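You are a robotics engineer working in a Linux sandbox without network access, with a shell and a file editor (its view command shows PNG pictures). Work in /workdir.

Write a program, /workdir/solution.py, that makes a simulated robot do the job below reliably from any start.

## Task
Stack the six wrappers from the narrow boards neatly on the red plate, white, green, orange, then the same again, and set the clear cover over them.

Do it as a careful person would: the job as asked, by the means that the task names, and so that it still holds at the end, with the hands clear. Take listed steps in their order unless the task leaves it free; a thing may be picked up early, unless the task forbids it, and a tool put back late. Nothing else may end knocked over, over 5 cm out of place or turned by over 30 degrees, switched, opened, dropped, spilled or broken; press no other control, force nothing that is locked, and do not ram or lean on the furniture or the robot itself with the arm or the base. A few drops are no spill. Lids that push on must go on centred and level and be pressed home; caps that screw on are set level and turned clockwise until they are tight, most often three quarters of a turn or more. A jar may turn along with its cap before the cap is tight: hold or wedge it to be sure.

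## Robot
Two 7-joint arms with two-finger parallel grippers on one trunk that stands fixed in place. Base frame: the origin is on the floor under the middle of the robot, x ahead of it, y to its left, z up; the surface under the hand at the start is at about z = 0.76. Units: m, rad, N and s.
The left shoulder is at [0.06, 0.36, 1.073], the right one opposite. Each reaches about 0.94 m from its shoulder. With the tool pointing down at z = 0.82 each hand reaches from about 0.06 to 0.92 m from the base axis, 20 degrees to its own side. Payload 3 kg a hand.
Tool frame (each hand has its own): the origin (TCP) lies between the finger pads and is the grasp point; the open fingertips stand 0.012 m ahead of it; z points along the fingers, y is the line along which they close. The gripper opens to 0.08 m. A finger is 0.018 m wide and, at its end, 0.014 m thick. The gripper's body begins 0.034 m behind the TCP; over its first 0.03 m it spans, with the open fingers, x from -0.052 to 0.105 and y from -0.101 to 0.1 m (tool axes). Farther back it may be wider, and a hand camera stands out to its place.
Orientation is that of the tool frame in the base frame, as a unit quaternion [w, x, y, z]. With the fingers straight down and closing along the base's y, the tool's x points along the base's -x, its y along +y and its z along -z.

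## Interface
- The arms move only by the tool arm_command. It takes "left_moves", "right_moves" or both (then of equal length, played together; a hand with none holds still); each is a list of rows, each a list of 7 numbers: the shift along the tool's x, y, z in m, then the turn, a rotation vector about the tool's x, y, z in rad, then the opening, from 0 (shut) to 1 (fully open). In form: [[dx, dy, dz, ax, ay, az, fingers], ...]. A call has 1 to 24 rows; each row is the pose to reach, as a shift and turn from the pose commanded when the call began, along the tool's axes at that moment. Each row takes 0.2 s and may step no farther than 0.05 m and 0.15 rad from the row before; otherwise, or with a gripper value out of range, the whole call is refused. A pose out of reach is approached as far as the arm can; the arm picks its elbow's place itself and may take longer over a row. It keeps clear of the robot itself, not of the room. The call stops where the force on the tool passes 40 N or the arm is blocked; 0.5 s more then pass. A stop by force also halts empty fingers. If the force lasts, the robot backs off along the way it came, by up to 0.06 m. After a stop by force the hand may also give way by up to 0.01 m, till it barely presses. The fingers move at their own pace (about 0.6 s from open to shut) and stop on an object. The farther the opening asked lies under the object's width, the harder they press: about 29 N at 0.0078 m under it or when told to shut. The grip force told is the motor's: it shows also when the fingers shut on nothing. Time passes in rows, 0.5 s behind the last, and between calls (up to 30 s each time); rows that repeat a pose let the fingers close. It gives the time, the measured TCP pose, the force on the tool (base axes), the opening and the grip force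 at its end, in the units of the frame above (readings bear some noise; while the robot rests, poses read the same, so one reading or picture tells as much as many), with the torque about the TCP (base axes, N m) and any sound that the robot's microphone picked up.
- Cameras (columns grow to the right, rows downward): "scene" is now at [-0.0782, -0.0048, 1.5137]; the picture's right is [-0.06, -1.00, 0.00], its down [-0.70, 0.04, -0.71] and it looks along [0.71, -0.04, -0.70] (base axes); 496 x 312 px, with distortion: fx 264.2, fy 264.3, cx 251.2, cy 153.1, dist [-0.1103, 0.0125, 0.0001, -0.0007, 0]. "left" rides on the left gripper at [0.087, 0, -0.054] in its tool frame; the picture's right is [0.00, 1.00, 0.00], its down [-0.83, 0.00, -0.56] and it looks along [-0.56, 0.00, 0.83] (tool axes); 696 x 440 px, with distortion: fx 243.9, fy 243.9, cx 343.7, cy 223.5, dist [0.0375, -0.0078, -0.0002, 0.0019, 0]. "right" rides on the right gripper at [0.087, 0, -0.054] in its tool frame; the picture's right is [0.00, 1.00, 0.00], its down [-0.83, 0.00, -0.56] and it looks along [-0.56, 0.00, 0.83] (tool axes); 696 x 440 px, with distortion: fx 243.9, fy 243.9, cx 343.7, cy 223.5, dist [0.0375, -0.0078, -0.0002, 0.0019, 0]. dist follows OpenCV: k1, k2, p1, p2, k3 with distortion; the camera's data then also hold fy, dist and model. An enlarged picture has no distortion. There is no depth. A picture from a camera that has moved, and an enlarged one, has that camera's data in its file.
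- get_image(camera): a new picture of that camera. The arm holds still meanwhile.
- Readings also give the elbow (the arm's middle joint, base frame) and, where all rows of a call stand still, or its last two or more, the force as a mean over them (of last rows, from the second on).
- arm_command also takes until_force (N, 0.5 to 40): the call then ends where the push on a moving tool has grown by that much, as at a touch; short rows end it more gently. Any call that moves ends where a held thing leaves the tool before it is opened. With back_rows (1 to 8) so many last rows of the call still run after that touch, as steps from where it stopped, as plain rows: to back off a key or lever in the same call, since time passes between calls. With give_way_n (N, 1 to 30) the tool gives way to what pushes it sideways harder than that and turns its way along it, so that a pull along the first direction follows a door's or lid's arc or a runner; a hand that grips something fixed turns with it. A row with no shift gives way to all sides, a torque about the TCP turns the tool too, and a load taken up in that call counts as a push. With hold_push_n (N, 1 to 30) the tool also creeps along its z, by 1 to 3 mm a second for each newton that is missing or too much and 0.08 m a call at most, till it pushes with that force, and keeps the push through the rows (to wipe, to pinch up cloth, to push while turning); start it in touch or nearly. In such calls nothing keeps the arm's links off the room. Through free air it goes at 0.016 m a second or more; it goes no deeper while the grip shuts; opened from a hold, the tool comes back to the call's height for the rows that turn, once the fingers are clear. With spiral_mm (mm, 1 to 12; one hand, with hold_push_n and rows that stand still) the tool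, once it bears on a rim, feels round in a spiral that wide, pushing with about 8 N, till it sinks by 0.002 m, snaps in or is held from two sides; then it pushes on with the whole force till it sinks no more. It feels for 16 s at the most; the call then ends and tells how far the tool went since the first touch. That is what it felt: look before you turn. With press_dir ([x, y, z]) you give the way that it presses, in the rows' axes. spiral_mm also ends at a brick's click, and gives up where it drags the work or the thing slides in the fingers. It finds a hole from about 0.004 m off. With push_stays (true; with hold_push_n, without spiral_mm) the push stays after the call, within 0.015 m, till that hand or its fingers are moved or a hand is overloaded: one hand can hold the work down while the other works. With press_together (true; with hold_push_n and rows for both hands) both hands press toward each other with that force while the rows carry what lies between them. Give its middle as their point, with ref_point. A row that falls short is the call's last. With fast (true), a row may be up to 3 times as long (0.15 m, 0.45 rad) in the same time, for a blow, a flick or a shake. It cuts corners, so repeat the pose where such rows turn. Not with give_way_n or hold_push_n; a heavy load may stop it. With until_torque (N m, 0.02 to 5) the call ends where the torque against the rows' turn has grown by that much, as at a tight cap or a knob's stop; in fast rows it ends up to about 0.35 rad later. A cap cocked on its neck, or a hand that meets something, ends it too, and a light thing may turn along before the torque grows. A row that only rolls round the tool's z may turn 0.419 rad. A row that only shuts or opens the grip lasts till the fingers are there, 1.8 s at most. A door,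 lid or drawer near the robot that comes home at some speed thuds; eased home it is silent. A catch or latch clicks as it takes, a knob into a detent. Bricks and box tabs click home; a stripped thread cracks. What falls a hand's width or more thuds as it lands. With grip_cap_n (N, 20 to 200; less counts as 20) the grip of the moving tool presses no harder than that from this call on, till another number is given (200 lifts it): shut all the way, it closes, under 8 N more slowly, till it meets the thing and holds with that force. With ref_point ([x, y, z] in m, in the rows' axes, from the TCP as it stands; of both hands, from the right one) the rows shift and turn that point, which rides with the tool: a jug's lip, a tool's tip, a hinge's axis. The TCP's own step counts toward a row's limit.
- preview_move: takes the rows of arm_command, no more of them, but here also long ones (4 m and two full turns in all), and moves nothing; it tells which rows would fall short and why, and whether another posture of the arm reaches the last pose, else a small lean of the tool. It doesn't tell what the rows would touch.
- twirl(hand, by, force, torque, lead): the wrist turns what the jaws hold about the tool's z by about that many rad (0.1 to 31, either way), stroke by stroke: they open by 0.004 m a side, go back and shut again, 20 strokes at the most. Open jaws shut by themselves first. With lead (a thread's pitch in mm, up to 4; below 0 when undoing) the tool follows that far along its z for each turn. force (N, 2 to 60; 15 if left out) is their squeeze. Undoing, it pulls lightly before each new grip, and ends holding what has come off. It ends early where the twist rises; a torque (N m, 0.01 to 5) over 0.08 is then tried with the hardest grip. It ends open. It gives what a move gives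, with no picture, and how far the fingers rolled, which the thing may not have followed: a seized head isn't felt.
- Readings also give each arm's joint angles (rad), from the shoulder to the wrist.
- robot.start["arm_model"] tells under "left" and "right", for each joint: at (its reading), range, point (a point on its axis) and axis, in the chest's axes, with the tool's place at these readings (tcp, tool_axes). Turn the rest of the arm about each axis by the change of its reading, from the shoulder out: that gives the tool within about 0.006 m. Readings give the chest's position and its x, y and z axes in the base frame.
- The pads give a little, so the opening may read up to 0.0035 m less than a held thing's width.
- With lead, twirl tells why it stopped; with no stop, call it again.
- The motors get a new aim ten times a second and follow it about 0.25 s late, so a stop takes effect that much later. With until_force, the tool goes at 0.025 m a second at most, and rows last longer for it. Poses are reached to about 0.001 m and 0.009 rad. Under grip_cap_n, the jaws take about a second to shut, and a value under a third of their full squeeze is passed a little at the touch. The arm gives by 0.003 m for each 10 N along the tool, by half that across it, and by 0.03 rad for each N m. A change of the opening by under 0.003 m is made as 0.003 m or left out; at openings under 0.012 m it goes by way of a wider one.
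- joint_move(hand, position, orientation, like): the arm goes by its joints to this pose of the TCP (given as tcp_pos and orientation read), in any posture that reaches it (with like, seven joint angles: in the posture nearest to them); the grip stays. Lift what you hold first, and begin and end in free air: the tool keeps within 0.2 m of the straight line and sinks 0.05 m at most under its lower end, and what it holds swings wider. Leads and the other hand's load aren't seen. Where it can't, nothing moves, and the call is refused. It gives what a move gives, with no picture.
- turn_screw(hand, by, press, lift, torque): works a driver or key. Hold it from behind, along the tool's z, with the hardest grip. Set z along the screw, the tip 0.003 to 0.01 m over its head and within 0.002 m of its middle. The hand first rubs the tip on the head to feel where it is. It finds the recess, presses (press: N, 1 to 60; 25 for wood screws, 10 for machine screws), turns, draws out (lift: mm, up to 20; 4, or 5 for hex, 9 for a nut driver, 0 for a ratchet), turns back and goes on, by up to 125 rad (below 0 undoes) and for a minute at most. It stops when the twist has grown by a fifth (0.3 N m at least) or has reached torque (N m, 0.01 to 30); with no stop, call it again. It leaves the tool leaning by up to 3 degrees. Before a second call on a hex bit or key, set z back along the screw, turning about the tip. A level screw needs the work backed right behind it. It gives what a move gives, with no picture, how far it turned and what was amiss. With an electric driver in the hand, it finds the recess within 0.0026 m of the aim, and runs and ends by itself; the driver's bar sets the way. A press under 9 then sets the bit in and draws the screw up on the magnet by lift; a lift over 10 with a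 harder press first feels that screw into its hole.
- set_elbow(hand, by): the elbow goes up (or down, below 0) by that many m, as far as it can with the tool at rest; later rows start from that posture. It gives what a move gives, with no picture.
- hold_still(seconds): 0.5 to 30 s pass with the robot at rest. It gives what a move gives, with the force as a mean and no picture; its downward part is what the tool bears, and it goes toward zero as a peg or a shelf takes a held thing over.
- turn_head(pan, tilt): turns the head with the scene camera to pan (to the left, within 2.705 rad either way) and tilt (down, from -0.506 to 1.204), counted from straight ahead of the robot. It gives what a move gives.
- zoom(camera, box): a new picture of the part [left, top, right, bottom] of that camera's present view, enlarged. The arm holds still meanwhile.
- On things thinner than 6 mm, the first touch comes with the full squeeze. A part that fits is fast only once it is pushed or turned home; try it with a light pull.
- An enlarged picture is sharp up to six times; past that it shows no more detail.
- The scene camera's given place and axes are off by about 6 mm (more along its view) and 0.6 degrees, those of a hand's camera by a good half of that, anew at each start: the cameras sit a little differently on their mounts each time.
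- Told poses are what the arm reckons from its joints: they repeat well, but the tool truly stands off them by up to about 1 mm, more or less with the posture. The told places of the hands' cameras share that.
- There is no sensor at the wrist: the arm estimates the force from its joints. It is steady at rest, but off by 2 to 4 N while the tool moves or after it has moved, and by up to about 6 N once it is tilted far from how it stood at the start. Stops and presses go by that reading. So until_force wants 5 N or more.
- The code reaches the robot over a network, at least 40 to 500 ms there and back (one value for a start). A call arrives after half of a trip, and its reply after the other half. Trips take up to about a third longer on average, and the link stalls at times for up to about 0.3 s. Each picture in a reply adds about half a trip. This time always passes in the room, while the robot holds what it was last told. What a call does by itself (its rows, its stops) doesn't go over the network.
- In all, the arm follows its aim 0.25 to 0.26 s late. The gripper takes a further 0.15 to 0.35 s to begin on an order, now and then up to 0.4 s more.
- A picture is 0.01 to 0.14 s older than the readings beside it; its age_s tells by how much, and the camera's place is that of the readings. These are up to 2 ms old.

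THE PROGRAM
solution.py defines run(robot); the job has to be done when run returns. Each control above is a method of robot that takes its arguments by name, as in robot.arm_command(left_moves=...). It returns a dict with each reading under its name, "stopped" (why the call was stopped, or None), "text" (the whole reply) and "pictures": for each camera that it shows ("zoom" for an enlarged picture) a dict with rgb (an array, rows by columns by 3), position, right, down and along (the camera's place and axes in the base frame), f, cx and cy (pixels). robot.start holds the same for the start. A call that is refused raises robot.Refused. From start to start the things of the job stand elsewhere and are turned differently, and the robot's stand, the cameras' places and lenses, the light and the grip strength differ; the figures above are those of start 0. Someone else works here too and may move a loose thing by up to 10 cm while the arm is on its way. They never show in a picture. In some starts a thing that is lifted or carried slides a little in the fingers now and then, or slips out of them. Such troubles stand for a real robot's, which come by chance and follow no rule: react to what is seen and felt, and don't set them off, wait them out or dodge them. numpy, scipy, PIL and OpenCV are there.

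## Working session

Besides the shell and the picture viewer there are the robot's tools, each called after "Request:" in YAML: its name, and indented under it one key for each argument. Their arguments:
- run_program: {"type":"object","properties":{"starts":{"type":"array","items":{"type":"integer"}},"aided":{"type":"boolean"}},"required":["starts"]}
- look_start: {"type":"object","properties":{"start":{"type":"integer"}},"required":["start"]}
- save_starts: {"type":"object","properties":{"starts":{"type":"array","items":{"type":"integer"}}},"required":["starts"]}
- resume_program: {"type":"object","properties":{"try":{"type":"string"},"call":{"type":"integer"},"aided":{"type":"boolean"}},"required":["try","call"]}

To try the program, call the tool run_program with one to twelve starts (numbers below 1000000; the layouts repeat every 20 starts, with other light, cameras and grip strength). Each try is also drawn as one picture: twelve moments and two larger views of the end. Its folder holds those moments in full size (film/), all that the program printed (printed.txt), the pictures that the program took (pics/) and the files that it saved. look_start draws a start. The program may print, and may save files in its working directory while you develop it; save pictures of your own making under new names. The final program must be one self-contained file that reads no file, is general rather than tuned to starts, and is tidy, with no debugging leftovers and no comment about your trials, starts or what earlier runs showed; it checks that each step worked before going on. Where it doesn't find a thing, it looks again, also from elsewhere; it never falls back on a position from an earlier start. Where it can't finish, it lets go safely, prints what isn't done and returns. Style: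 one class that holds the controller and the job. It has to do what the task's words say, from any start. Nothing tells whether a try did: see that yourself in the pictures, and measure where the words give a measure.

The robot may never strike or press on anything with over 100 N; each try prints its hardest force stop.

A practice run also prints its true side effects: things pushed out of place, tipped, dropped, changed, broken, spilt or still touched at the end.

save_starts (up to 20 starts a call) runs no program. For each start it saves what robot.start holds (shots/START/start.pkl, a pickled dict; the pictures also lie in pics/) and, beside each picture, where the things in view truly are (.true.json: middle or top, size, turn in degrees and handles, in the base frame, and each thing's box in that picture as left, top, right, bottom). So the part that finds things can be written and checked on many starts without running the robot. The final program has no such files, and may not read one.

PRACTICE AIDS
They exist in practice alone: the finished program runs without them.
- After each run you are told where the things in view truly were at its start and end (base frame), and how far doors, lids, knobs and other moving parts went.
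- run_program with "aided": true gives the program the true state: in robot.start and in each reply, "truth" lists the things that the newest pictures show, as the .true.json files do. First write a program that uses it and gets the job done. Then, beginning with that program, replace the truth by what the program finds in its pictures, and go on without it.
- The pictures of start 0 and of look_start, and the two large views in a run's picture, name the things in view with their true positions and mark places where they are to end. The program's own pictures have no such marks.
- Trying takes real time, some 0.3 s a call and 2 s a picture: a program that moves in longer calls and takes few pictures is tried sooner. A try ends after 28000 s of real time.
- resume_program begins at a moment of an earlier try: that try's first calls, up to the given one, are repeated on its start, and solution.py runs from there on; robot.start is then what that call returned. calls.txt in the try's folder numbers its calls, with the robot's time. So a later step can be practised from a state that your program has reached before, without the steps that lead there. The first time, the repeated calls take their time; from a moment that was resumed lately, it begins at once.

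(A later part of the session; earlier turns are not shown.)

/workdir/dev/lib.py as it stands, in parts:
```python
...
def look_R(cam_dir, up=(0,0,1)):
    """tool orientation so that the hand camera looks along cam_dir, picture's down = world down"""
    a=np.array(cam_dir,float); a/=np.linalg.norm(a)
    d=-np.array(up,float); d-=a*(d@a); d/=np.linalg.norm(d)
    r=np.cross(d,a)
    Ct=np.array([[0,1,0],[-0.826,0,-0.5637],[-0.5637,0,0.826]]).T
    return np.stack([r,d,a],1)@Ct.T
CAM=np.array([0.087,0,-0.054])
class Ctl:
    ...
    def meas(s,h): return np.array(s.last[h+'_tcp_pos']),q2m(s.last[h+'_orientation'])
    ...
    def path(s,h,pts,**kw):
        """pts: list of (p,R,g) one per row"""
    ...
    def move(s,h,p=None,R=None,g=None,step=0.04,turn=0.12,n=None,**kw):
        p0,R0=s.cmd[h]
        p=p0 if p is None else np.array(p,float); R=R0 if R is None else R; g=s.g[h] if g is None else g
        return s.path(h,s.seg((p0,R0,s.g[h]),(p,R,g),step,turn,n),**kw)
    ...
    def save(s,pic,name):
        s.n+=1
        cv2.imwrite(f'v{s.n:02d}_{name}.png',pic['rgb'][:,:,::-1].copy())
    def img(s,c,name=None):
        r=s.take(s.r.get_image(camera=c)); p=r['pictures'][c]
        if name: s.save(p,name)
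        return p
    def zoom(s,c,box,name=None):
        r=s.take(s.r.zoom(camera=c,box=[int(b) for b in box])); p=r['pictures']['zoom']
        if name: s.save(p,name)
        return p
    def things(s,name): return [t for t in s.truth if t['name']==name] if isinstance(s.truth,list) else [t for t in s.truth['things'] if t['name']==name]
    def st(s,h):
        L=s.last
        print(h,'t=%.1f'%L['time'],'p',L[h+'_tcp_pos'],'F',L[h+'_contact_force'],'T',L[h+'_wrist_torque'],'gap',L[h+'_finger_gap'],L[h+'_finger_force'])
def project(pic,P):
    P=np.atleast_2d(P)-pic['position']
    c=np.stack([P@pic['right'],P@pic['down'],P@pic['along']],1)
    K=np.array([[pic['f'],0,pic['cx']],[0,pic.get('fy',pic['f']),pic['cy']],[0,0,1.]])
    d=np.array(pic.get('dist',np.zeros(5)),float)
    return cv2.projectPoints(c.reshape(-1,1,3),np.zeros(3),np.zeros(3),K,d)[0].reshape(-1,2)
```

Request:
run_program:
  starts: [0]
  aided: true

```text
start 0: the program ran to its end; ended at 9 s after 8 calls; force stops 0; side effects: ws plate is still touched; picture: runs/002_start0/film.png
truly, at the start (base frame, m): white wrapper middle [0.553, 0.208, 0.78], its own corners [[0.588, 0.189, 0.781], [0.572, 0.243, 0.781], [0.518, 0.227, 0.78], [0.533, 0.173, 0.78]], 100% lying open; white wrapper middle [0.578, -0.499, 0.78], its own corners [[0.603, -0.532, 0.781], [0.609, -0.475, 0.781], [0.554, -0.468, 0.78], [0.546, -0.523, 0.78]], 100% lying open; green wrapper middle [0.582, 0.108, 0.78], its own corners [[0.618, 0.088, 0.781], [0.601, 0.142, 0.781], [0.546, 0.127, 0.78], [0.563, 0.073, 0.78]], 100% lying open; green wrapper middle [0.592, -0.395, 0.78], its own corners [[0.616, -0.426, 0.781], [0.624, -0.371, 0.781], [0.568, -0.364, 0.78], [0.559, -0.42, 0.78]],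 100% lying open; orange wrapper middle [0.523, 0.309, 0.78], its own corners [[0.558, 0.29, 0.781], [0.543, 0.345, 0.781], [0.489, 0.328, 0.78], [0.504, 0.274, 0.78]], 100% lying open; orange wrapper middle [0.606, -0.291, 0.78], its own corners [[0.63, -0.323, 0.781], [0.637, -0.267, 0.781], [0.581, -0.258, 0.78], [0.574, -0.315, 0.78]], 100% lying open; clear cover middle [0.855, 0.136, 0.788], turned -107.0 degrees; red plate middle [0.642, -0.111, 0.77], turned 179.0 degrees; narrow board middle [0.565, 0.212, 0.77], turned -74.0 degrees; narrow board middle [0.605, -0.397, 0.77], turned -98.0 degrees
truly, at the end (base frame, m): white wrapper middle [0.553, 0.208, 0.78], its own corners [[0.588, 0.189, 0.781], [0.572, 0.243, 0.781], [0.518, 0.227, 0.78], [0.533, 0.173, 0.78]], 100% lying open; white wrapper middle [0.578, -0.499, 0.78], its own corners [[0.603, -0.532, 0.781], [0.609, -0.475, 0.781], [0.554, -0.468, 0.78], [0.546, -0.523, 0.78]], 100% lying open; green wrapper middle [0.582, 0.108, 0.78], its own corners [[0.618, 0.088, 0.781], [0.601, 0.142, 0.781], [0.546, 0.127, 0.78], [0.563, 0.073, 0.78]], 100% lying open; green wrapper middle [0.592, -0.395, 0.78], its own corners [[0.616, -0.426, 0.781], [0.624, -0.371, 0.781], [0.568, -0.364, 0.78], [0.559, -0.42, 0.78]], 100% lying open; orange wrapper middle [0.523, 0.309, 0.78], its own corners [[0.558, 0.29, 0.781], [0.543, 0.345, 0.781], [0.489, 0.328, 0.78], [0.504, 0.274, 0.78]], 100% lying open; orange wrapper middle [0.606, -0.291, 0.78], its own corners [[0.63, -0.323, 0.781], [0.637, -0.267, 0.781], [0.581, -0.258, 0.78], [0.574, -0.315, 0.78]], 100% lying open; clear cover middle [0.855, 0.136, 0.788], turned -107.0 degrees; red plate middle [0.647, -0.119, 0.78], turned 165.0 degrees; narrow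 board middle [0.565, 0.212, 0.77], turned -74.0 degrees; dumpling middle [0.942, -0.073, 0.772]; dumpling middle [0.922, -0.151, 0.774]; narrow board middle [0.605, -0.397, 0.77], turned -98.0 degrees
ext', 'time', 'left_tcp_pos', 'left_orientation', 'left_contact_force', 'left_wrist_torque', 'left_finger_gap', 'left_finger_force', 'left_joint angles', 'left_elbow', 'right_tcp_pos', 'right_orientation', 'right_contact_force', 'right_wrist_torque', 'right_finger_gap', 'right_finger_force', 'right_joint angles', 'right_elbow', "left joints allow a turn about the tool's z of", 'chest position', 'chest axes', 'head pan, tilt', 'truth', 'pictures'])
{}
[[ 0.      1.      0.    ]
 [-0.3465  0.      0.9381]
 [ 0.9381  0.      0.3465]]
{'position': array([ 0.5495, -0.0493,  0.9497]), 'right': array([ 1.    , -0.0007,  0.0034]), 'down': array([ 0.0031, -0.242 , -0.9703]), 'along': array([ 0.0015,  0.9703, -0.242 ]), 'f': 541.7, 'cx': 350.3, 'cy': 291.1, 'age_s': 0.105, 'rgb': (441, 696, 3)}
time: 4.7
left_tcp_pos: [0.5503, 0.2096, 0.9002]
left_orientation: [0.001, 0.0, 1.0, 0.0]
left_contact_force: [-0.5, -0.1, -0.8]
left_wrist_torque: [0.17, -0.05, 0.11]
left_finger_gap: 0.08
left_finger_force: 0.0
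left_joint angles: [0.152, 0.169, 0.145, 2.351, -0.042, 0.621, 0.328]
left_elbow: [0.1899, 0.328, 1.3711]
right_tcp_pos: [0.5495, 0.031, 0.8873]
right_orientation: [-0.579, 0.404, 0.405, 0.581]
right_contact_force: [-2.6, -1.1, -1.9]
right_wrist_torque: [0.0, 0.12, -0.28]
right_finger_gap: 0.08
right_finger_force: 0.0
right_joint angles: [-0.497, 1.194, 0.911, 1.969, 1.428, 1.117, 0.237]
right_elbow: [0.366, -0.4521, 1.1421]
chest position: [0.0001, 0.0001, 1.0729]
chest axes: [[1.0, -0.0001, 0.0001], [0.0001, 1.0, 0.0], [-0.0001, 0.0, 1.0]]
head pan, tilt: [-0.056, 0.775]
time: 8.5
left_tcp_pos: [0.5501, 0.2097, 0.9004]
left_orientation: [-0.001, 0.708, -0.707, -0.001]
left_contact_force: [-0.7, -0.3, -0.7]
left_wrist_torque: [0.19, -0.02, 0.13]
left_finger_gap: 0.0238
left_finger_force: 0.1
left_joint angles: [0.305, 0.166, -0.007, 2.353, -0.002, 0.623, 1.873]
left_elbow: [0.1879, 0.32, 1.3707]
right_tcp_pos: [0.5501, 0.0308, 0.8875]
right_orientation: [-0.579, 0.404, 0.405, 0.581]
right_contact_force: [-1.4, -0.6, -0.9]
right_wrist_torque: [-0.08, 0.09, -0.15]
right_finger_gap: 0.08
right_finger_force: 0.0
right_joint angles: [-0.496, 1.194, 0.911, 1.965, 1.426, 1.117, 0.239]
right_elbow: [0.3659, -0.4508, 1.1421]
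left joints allow a turn about the tool's z of: [6.109, -0.175]
the right wrist leant on something, up to 5 N
chest position: [0.0001, 0.0001, 1.0729]
chest axes: [[1.0, 0.0, 0.0001], [0.0, 1.0, 0.0], [-0.0001, 0.0, 1.0]]
head pan, tilt: [-0.056, 0.775]
```

```bash
cd /workdir; ls -R runs/002_start0 | head -60; head -c 3000 runs/002_start0/printed.txt; cat runs/002_start0/calls.txt | cut -c1-200
```

```text
runs/002_start0:
calls.txt
film
film.png
pics
printed.txt
solution.py
v01_left_above.png
v02_side.png
v03_sidezoom.png
v04_sidezoom2.png
v05_sidezoom3.png

runs/002_start0/film:
00_0s.png
01_0s.png
02_0s.png
03_9s.png
04_9s.png
05_9s.png
06_9s.png
07_9s.png
08_9s.png
09_9s.png
10_9s.png
11_9s.png

runs/002_start0/pics:
000_left.json
000_left.png
000_right.json
000_right.png
000_scene.json
000_scene.png
002_left.json
002_left.png
004_right.json
004_right.png
005_zoom.json
005_zoom.png
008_zoom.json
008_zoom.png
009_zoom.json
009_zoom.png
/workdir/runs/002_start0
<class 'list'>
[{'name': 'white wrapper', 'centre': [0.553, 0.208, 0.78], 'corners': [[0.522, 0.234, 0.781], [0.533, 0.173, 0.78], [0.588, 0.189, 0.781], [0.572, 0.243, 0.781]], 'top_z': 0.781, 'own_corners': [[0.588, 0.189, 0.781], [0.572, 0.243, 0.781], [0.518, 0.227, 0.78], [0.533, 0.173, 0.78]], 'lies_open': 1
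time: 1.6
left_tcp_pos: [0.5503, 0.2096, 0.9005]
left_orientation: [0.0, 0.0, 1.0, 0.001]
left_contact_force: [-0.8, 0.8, -0.3]
left_wrist_torque: [0.07, -0.06, 0.15]
left_finger_gap: 0.08
left_finger_force: 0.1
left_joint angles: [0.152, 0.169, 0.143, 2.351, -0.042, 0.625, 0.328]
left_elbow: [0.1899, 0.328, 1.3711]
right_tcp_pos: [0.5289, -0.1743, 1.0585]
right_orientation: [0.001, 0.0, 1.0, 0.0]
right_contact_force: [0.0, 0.3, -0.1]
right_wrist_torque: [-0.02, -0.01, -0.02]
right_finger_gap: 0.08
right_finger_force: 0.1
right_joint angles: [0.278, -0.113, 0.098, 2.236, 0.012, 1.018, 0.367]
right_elbow: [0.1021, -0.3398, 1.3961]
left joints allow a turn about the tool's z of: [4.538, -1.745]
chest position: [0.0, 0.0001, 1.0729]
chest axes: [[1.0, -0.0001, 0.0002], [0.0001, 1.0, 0.0], [-0.0002, 0.0, 1.0]]
head pan, tilt: [-0.056, 0.775]
dict_keys(['stopped', 'text', 'time', 'left_tcp_pos', 'left_orientation', 'left_contact_force', 'left_wrist_torque', 'left_finger_gap', 'left_finger_force', 'left_joint angles', 'left_elbow', 'right_tcp_pos', 'right_orientation', 'right_contact_force', 'right_wrist_torque', 'right_finger_gap', 'right_finger_force', 'right_joint angles', 'right_elbow', "left joints allow a turn about the tool's z of", 'chest position', 'chest axes', 'head pan, tilt', 'truth', 'pictures'])
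{}
[[ 0.      1.      0.    ]
 [-0.3465  0.      0.9381]
 [ 0.9381  0.      0.3465]]
{'position': array([ 0.5495, -0.0493,  0.9497]), 'right': array([ 1.    , -0.0007,  0.0034]), 'down': array([ 0.0031, -0.242 , -0.9703]), 'along': array([ 0.0015,  0.9703, -0.242 ]), 'f': 541.7, 'cx': 350.3, 'cy': 291.1, 'age_s': 0.105, 'rgb': (441, 696, 3)}
time: 4.7
left_tcp_pos: [0.5503, 0.2096, 0.9002]
left_orientation: [0.001, 0.0, 1.0, 0.0]
left_contact_force: [-0.5, -0.1, -0.8]
left_wrist_torque: [0.17, -0.05, 0.11]
left_finger_gap: 0.08
left_finger_force: 0.0
left_joint angles: [0.152, 0.169, 0.145, 2.351, -0.042, 0.621, 0.328]
left_elbow: [0.1899, 0.328, 1.3711]
right_tcp_pos: [0.5495, 0.031, 0.8873]
right_orientation: [-0.579, 0.404, 0.405, 0.581]
right_contact_force: [-2.6, -1.1, -1.9]
right_wrist_torque: [0.0, 0.12, -0.28]
right_finger_gap: 0.08
right_finger_force: 0.0
right_joint angles: [-0.497, 1.194, 0.911, 1.969, 1.428, 1.117, 0.237]
right_elbow: [0.366, -0.4521, 1.1421]
chest position: [0.0001, 0.0001, 1.0729]
chest axes: [[1.0, -0.0001, 0.0001], [0.0001, 1.0, 0.0], [-0.0001, 0.0, 1.0]]
head pan, tilt: [-0.056, 0.775]
time: 8.5
left_tcp_pos: [0.5501, 0.2097, 0.9004]
left_orientation: [-0.001, 0.708, -0.707, -0.001]
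left_contact_force: [-0.7, -0.3, -0.7]
left_wrist_torque: [0.19, -0.02, 0.13]
left_finger_gap: 0.1 1.6 s arm_command
2 1.7 s get_image
3 4.7 s joint_move
4 4.8 s get_image
5 5.0 s zoom
6 8.5 s arm_command
7 8.6 s zoom
8 8.8 s zoom
```

View /workdir/runs/002_start0/film.png

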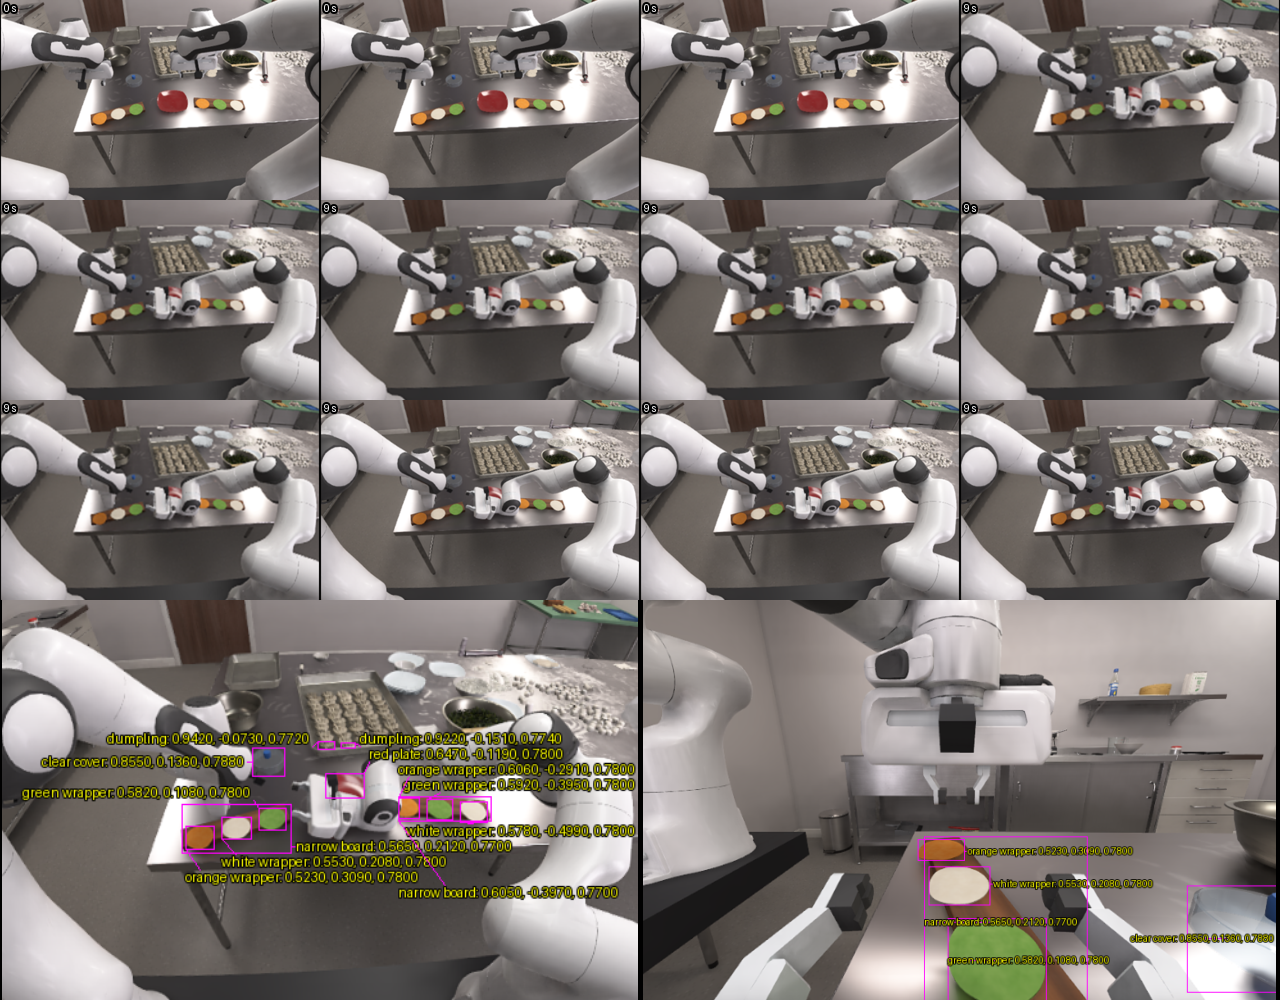

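```bash
cd /workdir; cat > dev/mont.py <<'EOF'
import sys,glob
from PIL import Image, ImageDraw
out=sys.argv[1]; cols=int(sys.argv[2]); w=int(sys.argv[3]); fs=[]
for a in sys.argv[4:]: fs+=sorted(glob.glob(a))
ims=[Image.open(f).convert('RGB') for f in fs]
h=max(int(i.height*w/i.width) for i in ims)
W=Image.new('RGB',(cols*w,h*((len(ims)+cols-1)//cols)))
for k,(i,f) in enumerate(zip(ims,fs)):
    i=i.resize((w,int(i.height*w/i.width)),Image.LANCZOS); d=ImageDraw.Draw(i); t=f.split('/')[-1][:-4]
    d.rectangle([0,0,6*len(t)+4,12],fill=0); d.text((2,0),t,fill=(255,255,0))
    W.paste(i,(w*(k%cols),h*(k//cols)))
W.save(out)
EOF
python3 dev/mont.py /tmp/m.png 2 696 'runs/002_start0/v0[1345]*'
```

```text
(no output)
```

View /tmp/m.png

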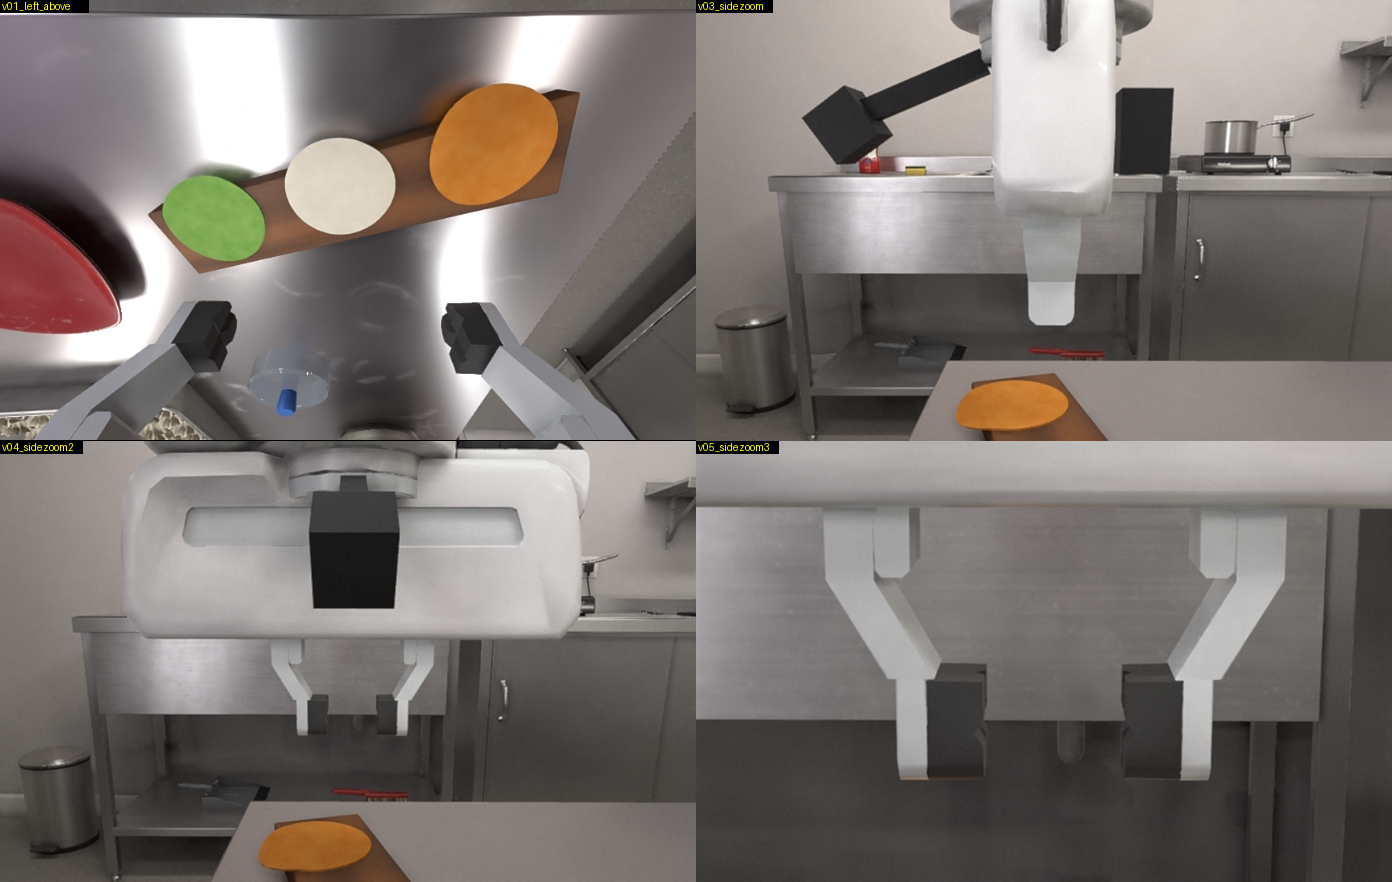

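```bash
cd /workdir; cat >> dev/lib.py <<'EOF'
def tilt_R(d,theta,side):
    """fingers lean by theta from straight down towards horizontal direction d and close in that vertical plane;
    side=+1: tool x (camera) to the left of d"""
    d=np.array([d[0],d[1],0.]); d/=np.linalg.norm(d)
    z=np.sin(theta)*d+np.array([0,0,-np.cos(theta)])
    x=side*np.cross([0,0,1.],d)
    return np.stack([x,np.cross(z,x),z],1)
def observe(c,h,target,dirn,dist=0.25,z=0.84,pitch=0.3):
    d=np.array([dirn[0],dirn[1],0.]); d/=np.linalg.norm(d)
    R=look_R(d+np.array([0,0,-pitch]),up=(0,0,-1))
    cam=np.array([target[0],target[1],z])-dist*d
    p=cam-R@CAM
    c.move(h,p+[0,0,0.12],R); c.move(h,p)
def snap(c,h,P,name,half=0.09):
    pic=getattr(c,'obs',None)
    if pic is None or np.linalg.norm(c.obs_at-c.meas(h)[0])>0.002:
        pic=c.obs=c.img(h); c.obs_at=c.meas(h)[0]
    u=project(pic,P)[0]; r=half*pic['f']/np.linalg.norm(np.array(P)-pic['position'])
    z=c.zoom(h,[u[0]-r,u[1]-r*0.63,u[0]+r,u[1]+r*0.63])
    z=dict(z); z['rgb']=z['rgb'][::-1,::-1]; c.save(z,name)
def wr(c,name,near):
    T=c.things(name+' wrapper')
    return min(T,key=lambda t:np.linalg.norm(np.array(t['centre'][:2])-near[:2]))
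EOF
cat > solution.py <<'EOF'
import sys; sys.path.insert(0,'/workdir/dev')
from lib import *
def run(robot):
    c=Ctl(robot)
    a=np.radians(-74); u=np.array([np.cos(a),np.sin(a),0]); d=np.array([-u[1],u[0],0]); Z=np.array([0,0,1.])
    W=np.array([0.582,0.108,0.7805])
    th=np.radians(35)
    R=tilt_R(d,th,+1)
    up=R[:,1]*np.sign(R[2,1])
    def tcp(tip,w): return tip+up*w/2-R[:,2]*0.012
    edge=W-0.041*d
    w=0.03
    tip0=edge-0.006*d; tip0[2]=0.7755
    c.move('left',tcp(tip0,w)+0.12*Z,R,w/0.08); c.st('left'); print(c.last['left_joint angles'])
    observe(c,'right',edge,-u,dist=0.26,z=0.83,pitch=0.2); c.st('right')
    c.move('left',tcp(tip0,w)+0.015*Z); 
    c.move('left',tcp(tip0,w),step=0.005); c.st('left')
    V=edge+0.01*Z
    snap(c,'right',V,'down',0.11)
    tip1=tip0+0.018*d
    c.move('left',tcp(tip1,w),step=0.005); c.st('left')
    snap(c,'right',V,'in',0.07); print(wr(c,'green',W))
    tip2=tip1+0.008*Z+0.002*d
    c.move('left',tcp(tip2,w),step=0.004); c.st('left')
    snap(c,'right',V,'up',0.07); print(wr(c,'green',W))
    c.move('left',tcp(tip2,0.015),g=0.015/0.08,n=4); c.st('left')
    snap(c,'right',V,'half',0.07); print(wr(c,'green',W))
    c.move('left',tcp(tip2+0.003*Z,0.0),g=0.0,n=4); c.move('left',n=3); c.st('left')
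    snap(c,'right',V,'shut',0.07); print(wr(c,'green',W))
    c.move('left',c.cmd['left'][0]+0.03*Z+0.01*d,step=0.01); c.st('left')
    snap(c,'right',V+0.02*Z,'lift',0.07); print(wr(c,'green',W))
    c.move('left',c.cmd['left'][0]+0.05*Z+0.02*d,step=0.01); c.st('left')
    snap(c,'right',V+0.05*Z+0.03*d,'lift2',0.09); print(wr(c,'green',W))
    c.img('left','leftview')
EOF
```

```text
(no output)
```

Request:
run_program:
  starts: [0]
  aided: true

```text
start 0: the program ran to its end; ended at 22 s after 21 calls; force stops 0; side effects: ws green0 is still touched; picture: runs/003_start0/film.png
truly, at the start (base frame, m): white wrapper middle [0.553, 0.208, 0.78], its own corners [[0.588, 0.189, 0.781], [0.572, 0.243, 0.781], [0.518, 0.227, 0.78], [0.533, 0.173, 0.78]], 100% lying open; white wrapper middle [0.578, -0.499, 0.78], its own corners [[0.603, -0.532, 0.781], [0.609, -0.475, 0.781], [0.554, -0.468, 0.78], [0.546, -0.523, 0.78]], 100% lying open; green wrapper middle [0.582, 0.108, 0.78], its own corners [[0.618, 0.088, 0.781], [0.601, 0.142, 0.781], [0.546, 0.127, 0.78], [0.563, 0.073, 0.78]], 100% lying open; green wrapper middle [0.592, -0.395, 0.78], its own corners [[0.616, -0.426, 0.781], [0.624, -0.371, 0.781], [0.568, -0.364, 0.78], [0.559, -0.42, 0.78]], 100% lying open; orange wrapper middle [0.523, 0.309, 0.78], its own corners [[0.558, 0.29, 0.781], [0.543, 0.345, 0.781], [0.489, 0.328, 0.78], [0.504, 0.274, 0.78]], 100% lying open; orange wrapper middle [0.606, -0.291, 0.78], its own corners [[0.63, -0.323, 0.781], [0.637, -0.267, 0.781], [0.581, -0.258, 0.78], [0.574, -0.315, 0.78]], 100% lying open; clear cover middle [0.855, 0.136, 0.788], turned -107.0 degrees; red plate middle [0.642, -0.111, 0.77], turned 179.0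 degrees; narrow board middle [0.565, 0.212, 0.77], turned -74.0 degrees; narrow board middle [0.605, -0.397, 0.77], turned -98.0 degrees
truly, at the end (base frame, m): white wrapper middle [0.553, 0.208, 0.78], its own corners [[0.588, 0.189, 0.781], [0.572, 0.243, 0.781], [0.518, 0.227, 0.78], [0.533, 0.173, 0.78]], 100% lying open; white wrapper middle [0.578, -0.499, 0.78], its own corners [[0.603, -0.532, 0.781], [0.609, -0.475, 0.781], [0.554, -0.468, 0.78], [0.546, -0.523, 0.78]], 100% lying open; green wrapper middle [0.59, 0.108, 0.83], its own corners [[0.601, 0.08, 0.803], [0.583, 0.133, 0.801], [0.579, 0.137, 0.857], [0.596, 0.083, 0.859]], 17% lying open; green wrapper middle [0.592, -0.395, 0.78], its own corners [[0.616, -0.426, 0.781], [0.624, -0.371, 0.781], [0.568, -0.364, 0.78], [0.559, -0.42, 0.78]], 100% lying open; orange wrapper middle [0.523, 0.309, 0.78], its own corners [[0.558, 0.29, 0.781], [0.543, 0.345, 0.781], [0.489, 0.328, 0.78], [0.504, 0.274, 0.78]], 100% lying open; orange wrapper middle [0.606, -0.291, 0.78], its own corners [[0.63, -0.323, 0.781], [0.637, -0.267, 0.781], [0.581, -0.258, 0.78], [0.574, -0.315, 0.78]], 100% lying open; clear cover middle [0.855, 0.136, 0.788], turned -107.0 degrees; red plate middle [0.642, -0.111, 0.77], turned 179.0 degrees; narrow board middle [0.565, 0.212, 0.77], turned -74.0 degrees; narrow board middle [0.605, -0.397, 0.77], turned -98.0 degrees; dumpling middle [0.942, -0.073, 0.772]; dumpling middle [0.956, -0.143, 0.774]; dumpling middle [0.978, -0.077, 0.773]; dumpling middle [0.966, -0.213, 0.772]; dumpling middle [0.991, -0.147, 0.774]; dumpling middle [1.015, -0.067, 0.773]
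7, 0.07] gap 0.08 0.0
left t=10.9 p [0.5428, 0.0963, 0.7937] F [1.8, 0.1, 0.8] T [0.13, 0.18, 0.16] gap 0.03 0.1
left t=12.7 p [0.5599, 0.1012, 0.794] F [0.1, -1.0, 0.4] T [0.27, 0.01, -0.05] gap 0.03 0.0
{'name': 'green wrapper', 'centre': [0.59, 0.11, 0.781], 'corners': [[0.554, 0.13, 0.781], [0.571, 0.076, 0.781], [0.625, 0.09, 0.781], [0.609, 0.144, 0.781]], 'top_z': 0.782, 'own_corners': [[0.625, 0.09, 0.781], [0.609, 0.144, 0.781], [0.554, 0.13, 0.781], [0.571, 0.076, 0.781]], 'lies_open': 1.0}
left t=14.0 p [0.5618, 0.1016, 0.8015] F [0.6, -0.8, 0.3] T [0.22, 0.11, -0.03] gap 0.03 0.1
{'name': 'green wrapper', 'centre': [0.593, 0.111, 0.781], 'corners': [[0.557, 0.131, 0.781], [0.573, 0.076, 0.781], [0.628, 0.09, 0.781], [0.612, 0.144, 0.781]], 'top_z': 0.785, 'own_corners': [[0.628, 0.09, 0.781], [0.612, 0.144, 0.781], [0.557, 0.131, 0.781], [0.573, 0.076, 0.781]], 'lies_open': 1.0}
left t=15.6 p [0.5561, 0.0998, 0.7971] F [0.9, 0.6, 0.1] T [0.15, 0.05, -0.06] gap 0.0148 0.0
{'name': 'green wrapper', 'centre': [0.593, 0.11, 0.781], 'corners': [[0.557, 0.131, 0.781], [0.573, 0.076, 0.781], [0.628, 0.09, 0.781], [0.612, 0.144, 0.781]], 'top_z': 0.786, 'own_corners': [[0.628, 0.09, 0.781], [0.612, 0.144, 0.781], [0.557, 0.131, 0.781], [0.573, 0.076, 0.781]], 'lies_open': 1.0}
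left t=18.3 p [0.5504, 0.0982, 0.7964] F [1.8, -0.5, 0.4] T [0.32, 0.11, 0.01] gap 0.0016 29.4
{'name': 'green wrapper', 'centre': [0.591, 0.109, 0.781], 'corners': [[0.555, 0.13, 0.781], [0.577, 0.072, 0.781], [0.629, 0.095, 0.781], [0.611, 0.142, 0.781]], 'top_z': 0.787, 'own_corners': [[0.625, 0.088, 0.781], [0.611, 0.142, 0.781], [0.555, 0.13, 0.781], [0.57, 0.075, 0.782]], 'lies_open': 1.0}
left t=19.9 p [0.5593, 0.1011, 0.8267] F [2.0, -0.7, 0.8] T [0.1, 0.13, -0.07] gap 0.0016 28.8
{'name': 'green wrapper', 'centre': [0.589, 0.109, 0.791], 'corners': [[0.561, 0.137, 0.8], [0.584, 0.071, 0.799], [0.62, 0.087, 0.781], [0.605, 0.141, 0.781]], 'top_z': 0.817, 'own_corners': [[0.62, 0.087, 0.781], [0.605, 0.141, 0.781], [0.559, 0.131, 0.806], [0.576, 0.078, 0.808]], 'lies_open': 0.92}
left t=21.9 p [0.5787, 0.1066, 0.8763] F [1.9, 0.0, -0.1] T [0.02, 0.25, -0.12] gap 0.0016 28.6
{'name': 'green wrapper', 'centre': [0.591, 0.109, 0.83], 'corners': [[0.577, 0.146, 0.833], [0.602, 0.07, 0.832], [0.602, 0.071, 0.826], [0.577, 0.146, 0.827]], 'top_z': 0.867, 'own_corners': [[0.601, 0.08, 0.803], [0.584, 0.134, 0.801], [0.578, 0.137, 0.857], [0.596, 0.083, 0.859]], 'lies_open': 0.2}
```

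```bash
cd /workdir; python3 dev/mont.py /tmp/m.png 3 560 'runs/003_start0/v*'
```

```text
(no output)
```

View /tmp/m.png

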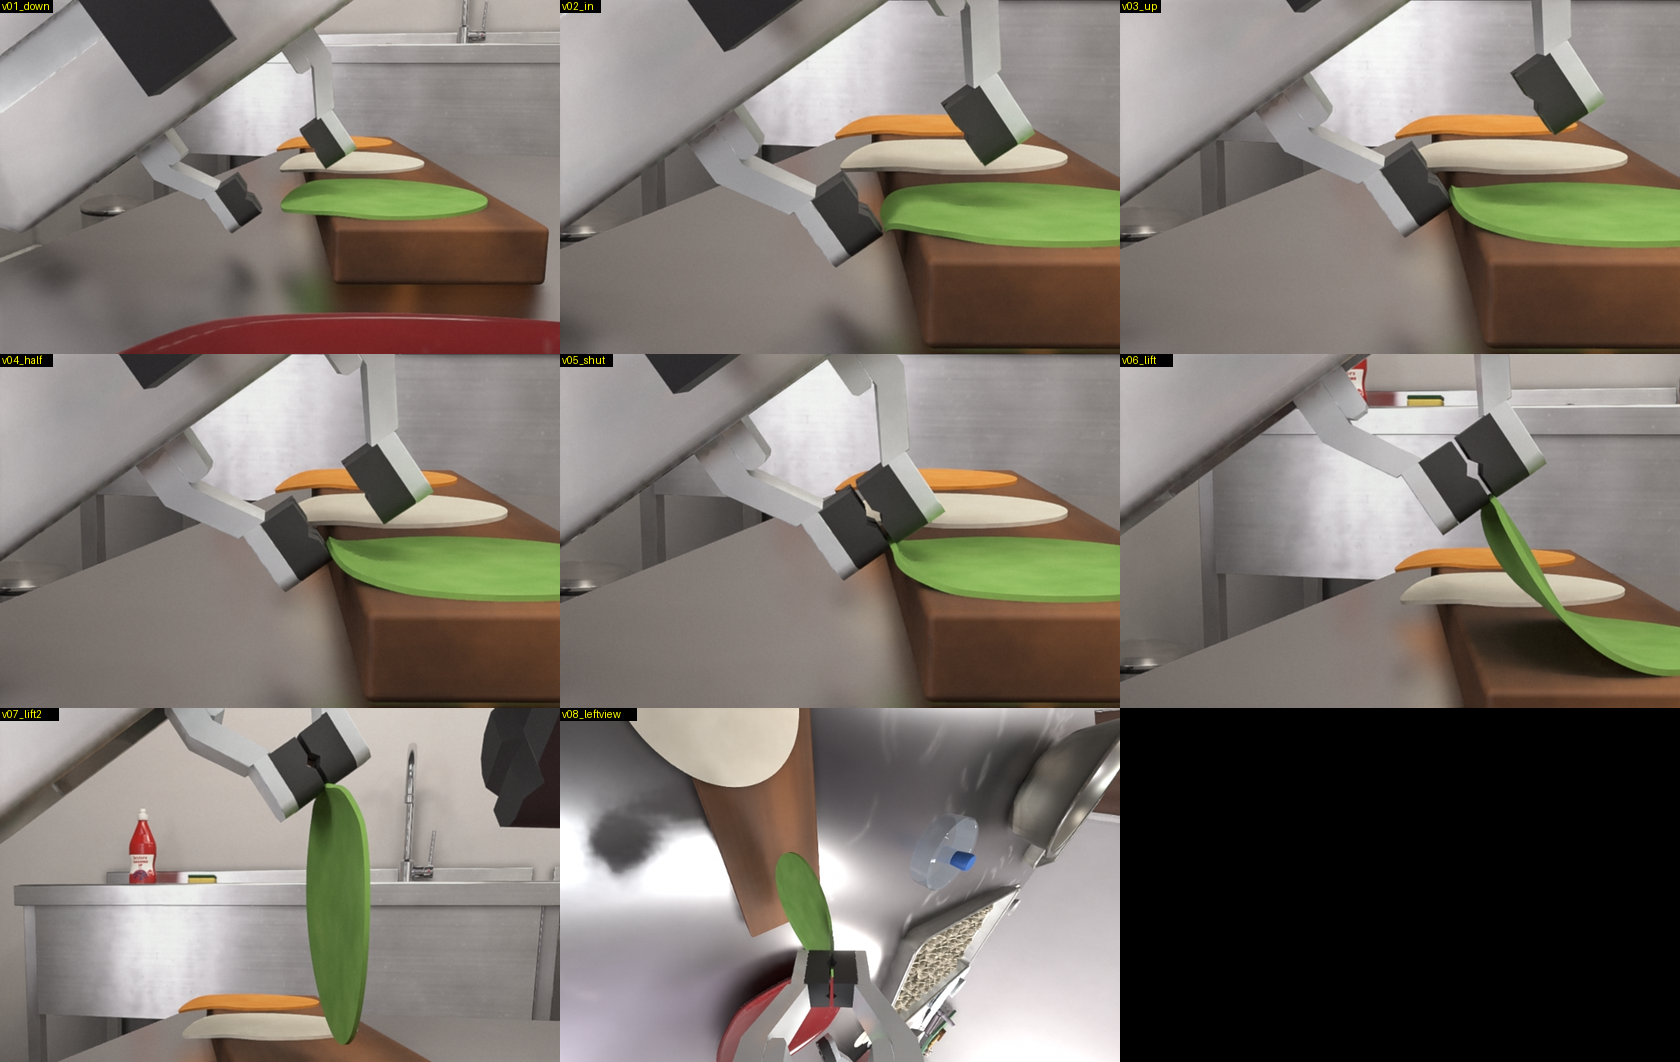

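```bash
cd /workdir; cat >> dev/lib.py <<'EOF'
Z=np.array([0,0,1.])
def wshow(c,name,near,d=None,ref=None):
    t=wr(c,name,np.array(near)); C=np.array(t['centre']); oc=np.array(t['own_corners'])
    s=f"{name} c={C} top={t['top_z']} open={t['lies_open']} cz={oc[:,2]}"
    if d is not None:
        r=C-ref; s+=' along=%.1f side=%.1f'%(1000*r@d,1000*r@np.cross(Z,d))
    print(s)
EOF
cat > solution.py <<'EOF'
import sys; sys.path.insert(0,'/workdir/dev')
from lib import *
def run(robot):
    c=Ctl(robot); c.g['left']=0
    P=np.array([0.642,-0.111,0.766])
    a=np.radians(-30); d=np.array([np.cos(a),np.sin(a),0]); s=np.cross(Z,d)
    c.move('right',c.cmd['right'][0]+0.12*Z)
    observe(c,'right',P,s,dist=0.24,z=0.85,pitch=0.3); c.st('right')
    def pose(tip,th):
        R=tilt_R(d,np.radians(th),+1); return tip-R[:,2]*0.012,R
    L=0.077
    far=P+0.04*d
    c.move('left',c.cmd['left'][0]+0.01*Z)
    c.move('left',*pose(far-0.005*d+(L+0.015)*Z,30)); c.st('left'); print(c.last['left_joint angles'])
    V=P+0.035*Z
    snap(c,'right',V,'hang',0.10); wshow(c,'green',P,d,P)
    for ang,rad,th in [(5,0.076,30),(20,0.073,30),(40,0.071,30),(60,0.071,28),(72,0.072,25),(80,0.075,22)]:
        b=np.radians(ang)
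        c.move('left',*pose(far-rad*np.sin(b)*d+rad*np.cos(b)*Z,th),step=0.008); c.st('left')
        snap(c,'right',V,f'a{ang}',0.10); wshow(c,'green',P,d,P)
    c.img('left','leftview')
    c.move('left',g=0.25); c.move('left',n=2)
    snap(c,'right',V,'open',0.10); wshow(c,'green',P,d,P)
    c.move('left',c.cmd['left'][0]-0.01*d+0.005*Z,step=0.005)
    c.move('left',c.cmd['left'][0]+0.06*Z)
    snap(c,'right',V,'away',0.10); wshow(c,'green',P,d,P)
    c.img('left','leftview')
EOF
```

```text
(no output)
```

Request:
resume_program:
  try: "003_start0"
  call: 21
  aided: true

```text
start 0: the program ran to its end; ended at 44 s after 27 calls; force stops 0; side effects: none; picture: runs/004_start0/film.png
truly, at the start (base frame, m): white wrapper middle [0.553, 0.208, 0.78], its own corners [[0.588, 0.189, 0.781], [0.572, 0.243, 0.781], [0.518, 0.227, 0.78], [0.533, 0.173, 0.78]], 100% lying open; white wrapper middle [0.578, -0.499, 0.78], its own corners [[0.603, -0.532, 0.781], [0.609, -0.475, 0.781], [0.554, -0.468, 0.78], [0.546, -0.523, 0.78]], 100% lying open; green wrapper middle [0.582, 0.108, 0.78], its own corners [[0.618, 0.088, 0.781], [0.601, 0.142, 0.781], [0.546, 0.127, 0.78], [0.563, 0.073, 0.78]], 100% lying open; green wrapper middle [0.592, -0.395, 0.78], its own corners [[0.616, -0.426, 0.781], [0.624, -0.371, 0.781], [0.568, -0.364, 0.78], [0.559, -0.42, 0.78]], 100% lying open; orange wrapper middle [0.523, 0.309, 0.78], its own corners [[0.558, 0.29, 0.781], [0.543, 0.345, 0.781], [0.489, 0.328, 0.78], [0.504, 0.274, 0.78]], 100% lying open; orange wrapper middle [0.606, -0.291, 0.78], its own corners [[0.63, -0.323, 0.781], [0.637, -0.267, 0.781], [0.581, -0.258, 0.78], [0.574, -0.315, 0.78]], 100% lying open; clear cover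 middle [0.855, 0.136, 0.788], turned -107.0 degrees; red plate middle [0.642, -0.111, 0.77], turned 179.0 degrees; narrow board middle [0.565, 0.212, 0.77], turned -74.0 degrees; narrow board middle [0.605, -0.397, 0.77], turned -98.0 degrees
truly, at the end (base frame, m): white wrapper middle [0.553, 0.208, 0.78], its own corners [[0.588, 0.189, 0.781], [0.572, 0.243, 0.781], [0.518, 0.227, 0.78], [0.533, 0.173, 0.78]], 100% lying open; white wrapper middle [0.578, -0.499, 0.78], its own corners [[0.603, -0.532, 0.781], [0.609, -0.475, 0.781], [0.554, -0.468, 0.78], [0.546, -0.523, 0.78]], 100% lying open; green wrapper middle [0.64, -0.111, 0.769], its own corners [[0.649, -0.15, 0.769], [0.678, -0.102, 0.769], [0.631, -0.071, 0.769], [0.602, -0.12, 0.769]], 100% lying open; green wrapper middle [0.592, -0.395, 0.78], its own corners [[0.616, -0.426, 0.781], [0.624, -0.371, 0.781], [0.568, -0.364, 0.78], [0.559, -0.42, 0.78]], 100% lying open; orange wrapper middle [0.523, 0.309, 0.78], its own corners [[0.558, 0.29, 0.781], [0.543, 0.345, 0.781], [0.489, 0.328, 0.78], [0.504, 0.274, 0.78]], 100% lying open; orange wrapper middle [0.606, -0.291, 0.78], its own corners [[0.63, -0.323, 0.781], [0.637, -0.267, 0.781], [0.581, -0.258, 0.78], [0.574, -0.315, 0.78]], 100% lying open; clear cover middle [0.855, 0.136, 0.788], turned -107.0 degrees; red plate middle [0.642, -0.111, 0.77], turned 179.0 degrees; narrow board middle [0.605, -0.397, 0.77], turned -98.0 degrees; narrow board middle [0.565, 0.212, 0.77], turned -74.0 degrees; dumpling middle [0.929, -0.222, 0.774]; dumpling middle [0.929, -0.289, 0.773]; dumpling middle [0.966, -0.213, 0.772]; dumpling middle [0.941, -0.358, 0.774]; dumpling middle [0.991, -0.147, 0.774]; dumpling middle [0.965, -0.282, 0.774]
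right t=27.4 p [0.5736, -0.2307, 0.8631] F [-1.4, -0.6, -1.0] T [-0.03, -0.13, -0.16] gap 0.08 0.1
left t=30.1 p [0.6674, -0.1249, 0.868] F [1.1, 0.9, -0.3] T [-0.22, -0.07, 0.06] gap 0.0016 29.1
[0.222, 0.89, 0.52, 1.541, -1.059, 0.417, -0.719]
green c=[ 0.676 -0.132  0.82 ] top=0.858 open=0.22 cz=[0.793 0.792 0.848 0.849] along=39.9 side=-1.2
left t=31.7 p [0.666, -0.1244, 0.8515] F [2.1, 0.4, 0.0] T [0.01, -0.04, -0.04] gap 0.0016 29.2
green c=[ 0.676 -0.132  0.804] top=0.842 open=0.24 cz=[0.777 0.776 0.831 0.833] along=39.9 side=-1.2
left t=33.0 p [0.6496, -0.1158, 0.8442] F [1.4, 0.1, -0.5] T [0.11, 0.03, -0.03] gap 0.0016 28.9
green c=[ 0.666 -0.126  0.799] top=0.835 open=0.5 cz=[0.775 0.774 0.822 0.824] along=28.3 side=-1.0
left t=34.6 p [0.632, -0.1052, 0.8303] F [1.9, 0.7, -0.6] T [0.06, 0.06, 0.14] gap 0.0016 28.7
green c=[ 0.645 -0.114  0.787] top=0.821 open=0.54 cz=[0.769 0.769 0.81  0.812] along=4.1 side=-1.1
left t=36.1 p [0.6187, -0.0977, 0.8116] F [1.8, 0.4, -1.1] T [0.06, -0.02, 0.09] gap 0.0016 28.7
green c=[ 0.639 -0.11   0.776] top=0.802 open=0.8 cz=[0.769 0.769 0.791 0.792] along=-3.1 side=-0.6
left t=37.3 p [0.6123, -0.0943, 0.7984] F [2.9, 0.8, -0.8] T [0.11, 0.2, 0.09] gap 0.0016 28.9
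green c=[ 0.639 -0.111  0.772] top=0.789 open=1.0 cz=[0.769 0.769 0.777 0.779] along=-2.6 side=-1.5
left t=38.5 p [0.6084, -0.092, 0.7901] F [2.9, 0.8, 0.0] T [0.06, 0.33, 0.13] gap 0.0016 29.1
green c=[ 0.64  -0.111  0.77 ] top=0.78 open=1.0 cz=[0.769 0.769 0.771 0.772] along=-1.7 side=-1.0
green c=[ 0.64  -0.111  0.769] top=0.771 open=1.0 cz=[0.769 0.769 0.769 0.769] along=-1.7 side=-1.0
green c=[ 0.64  -0.111  0.769] top=0.771 open=1.0 cz=[0.769 0.769 0.769 0.769] along=-1.7 side=-1.0
```

```bash
cd /workdir; python3 dev/mont.py /tmp/m.png 4 440 'runs/004_start0/v*'
```

```text
(no output)
```

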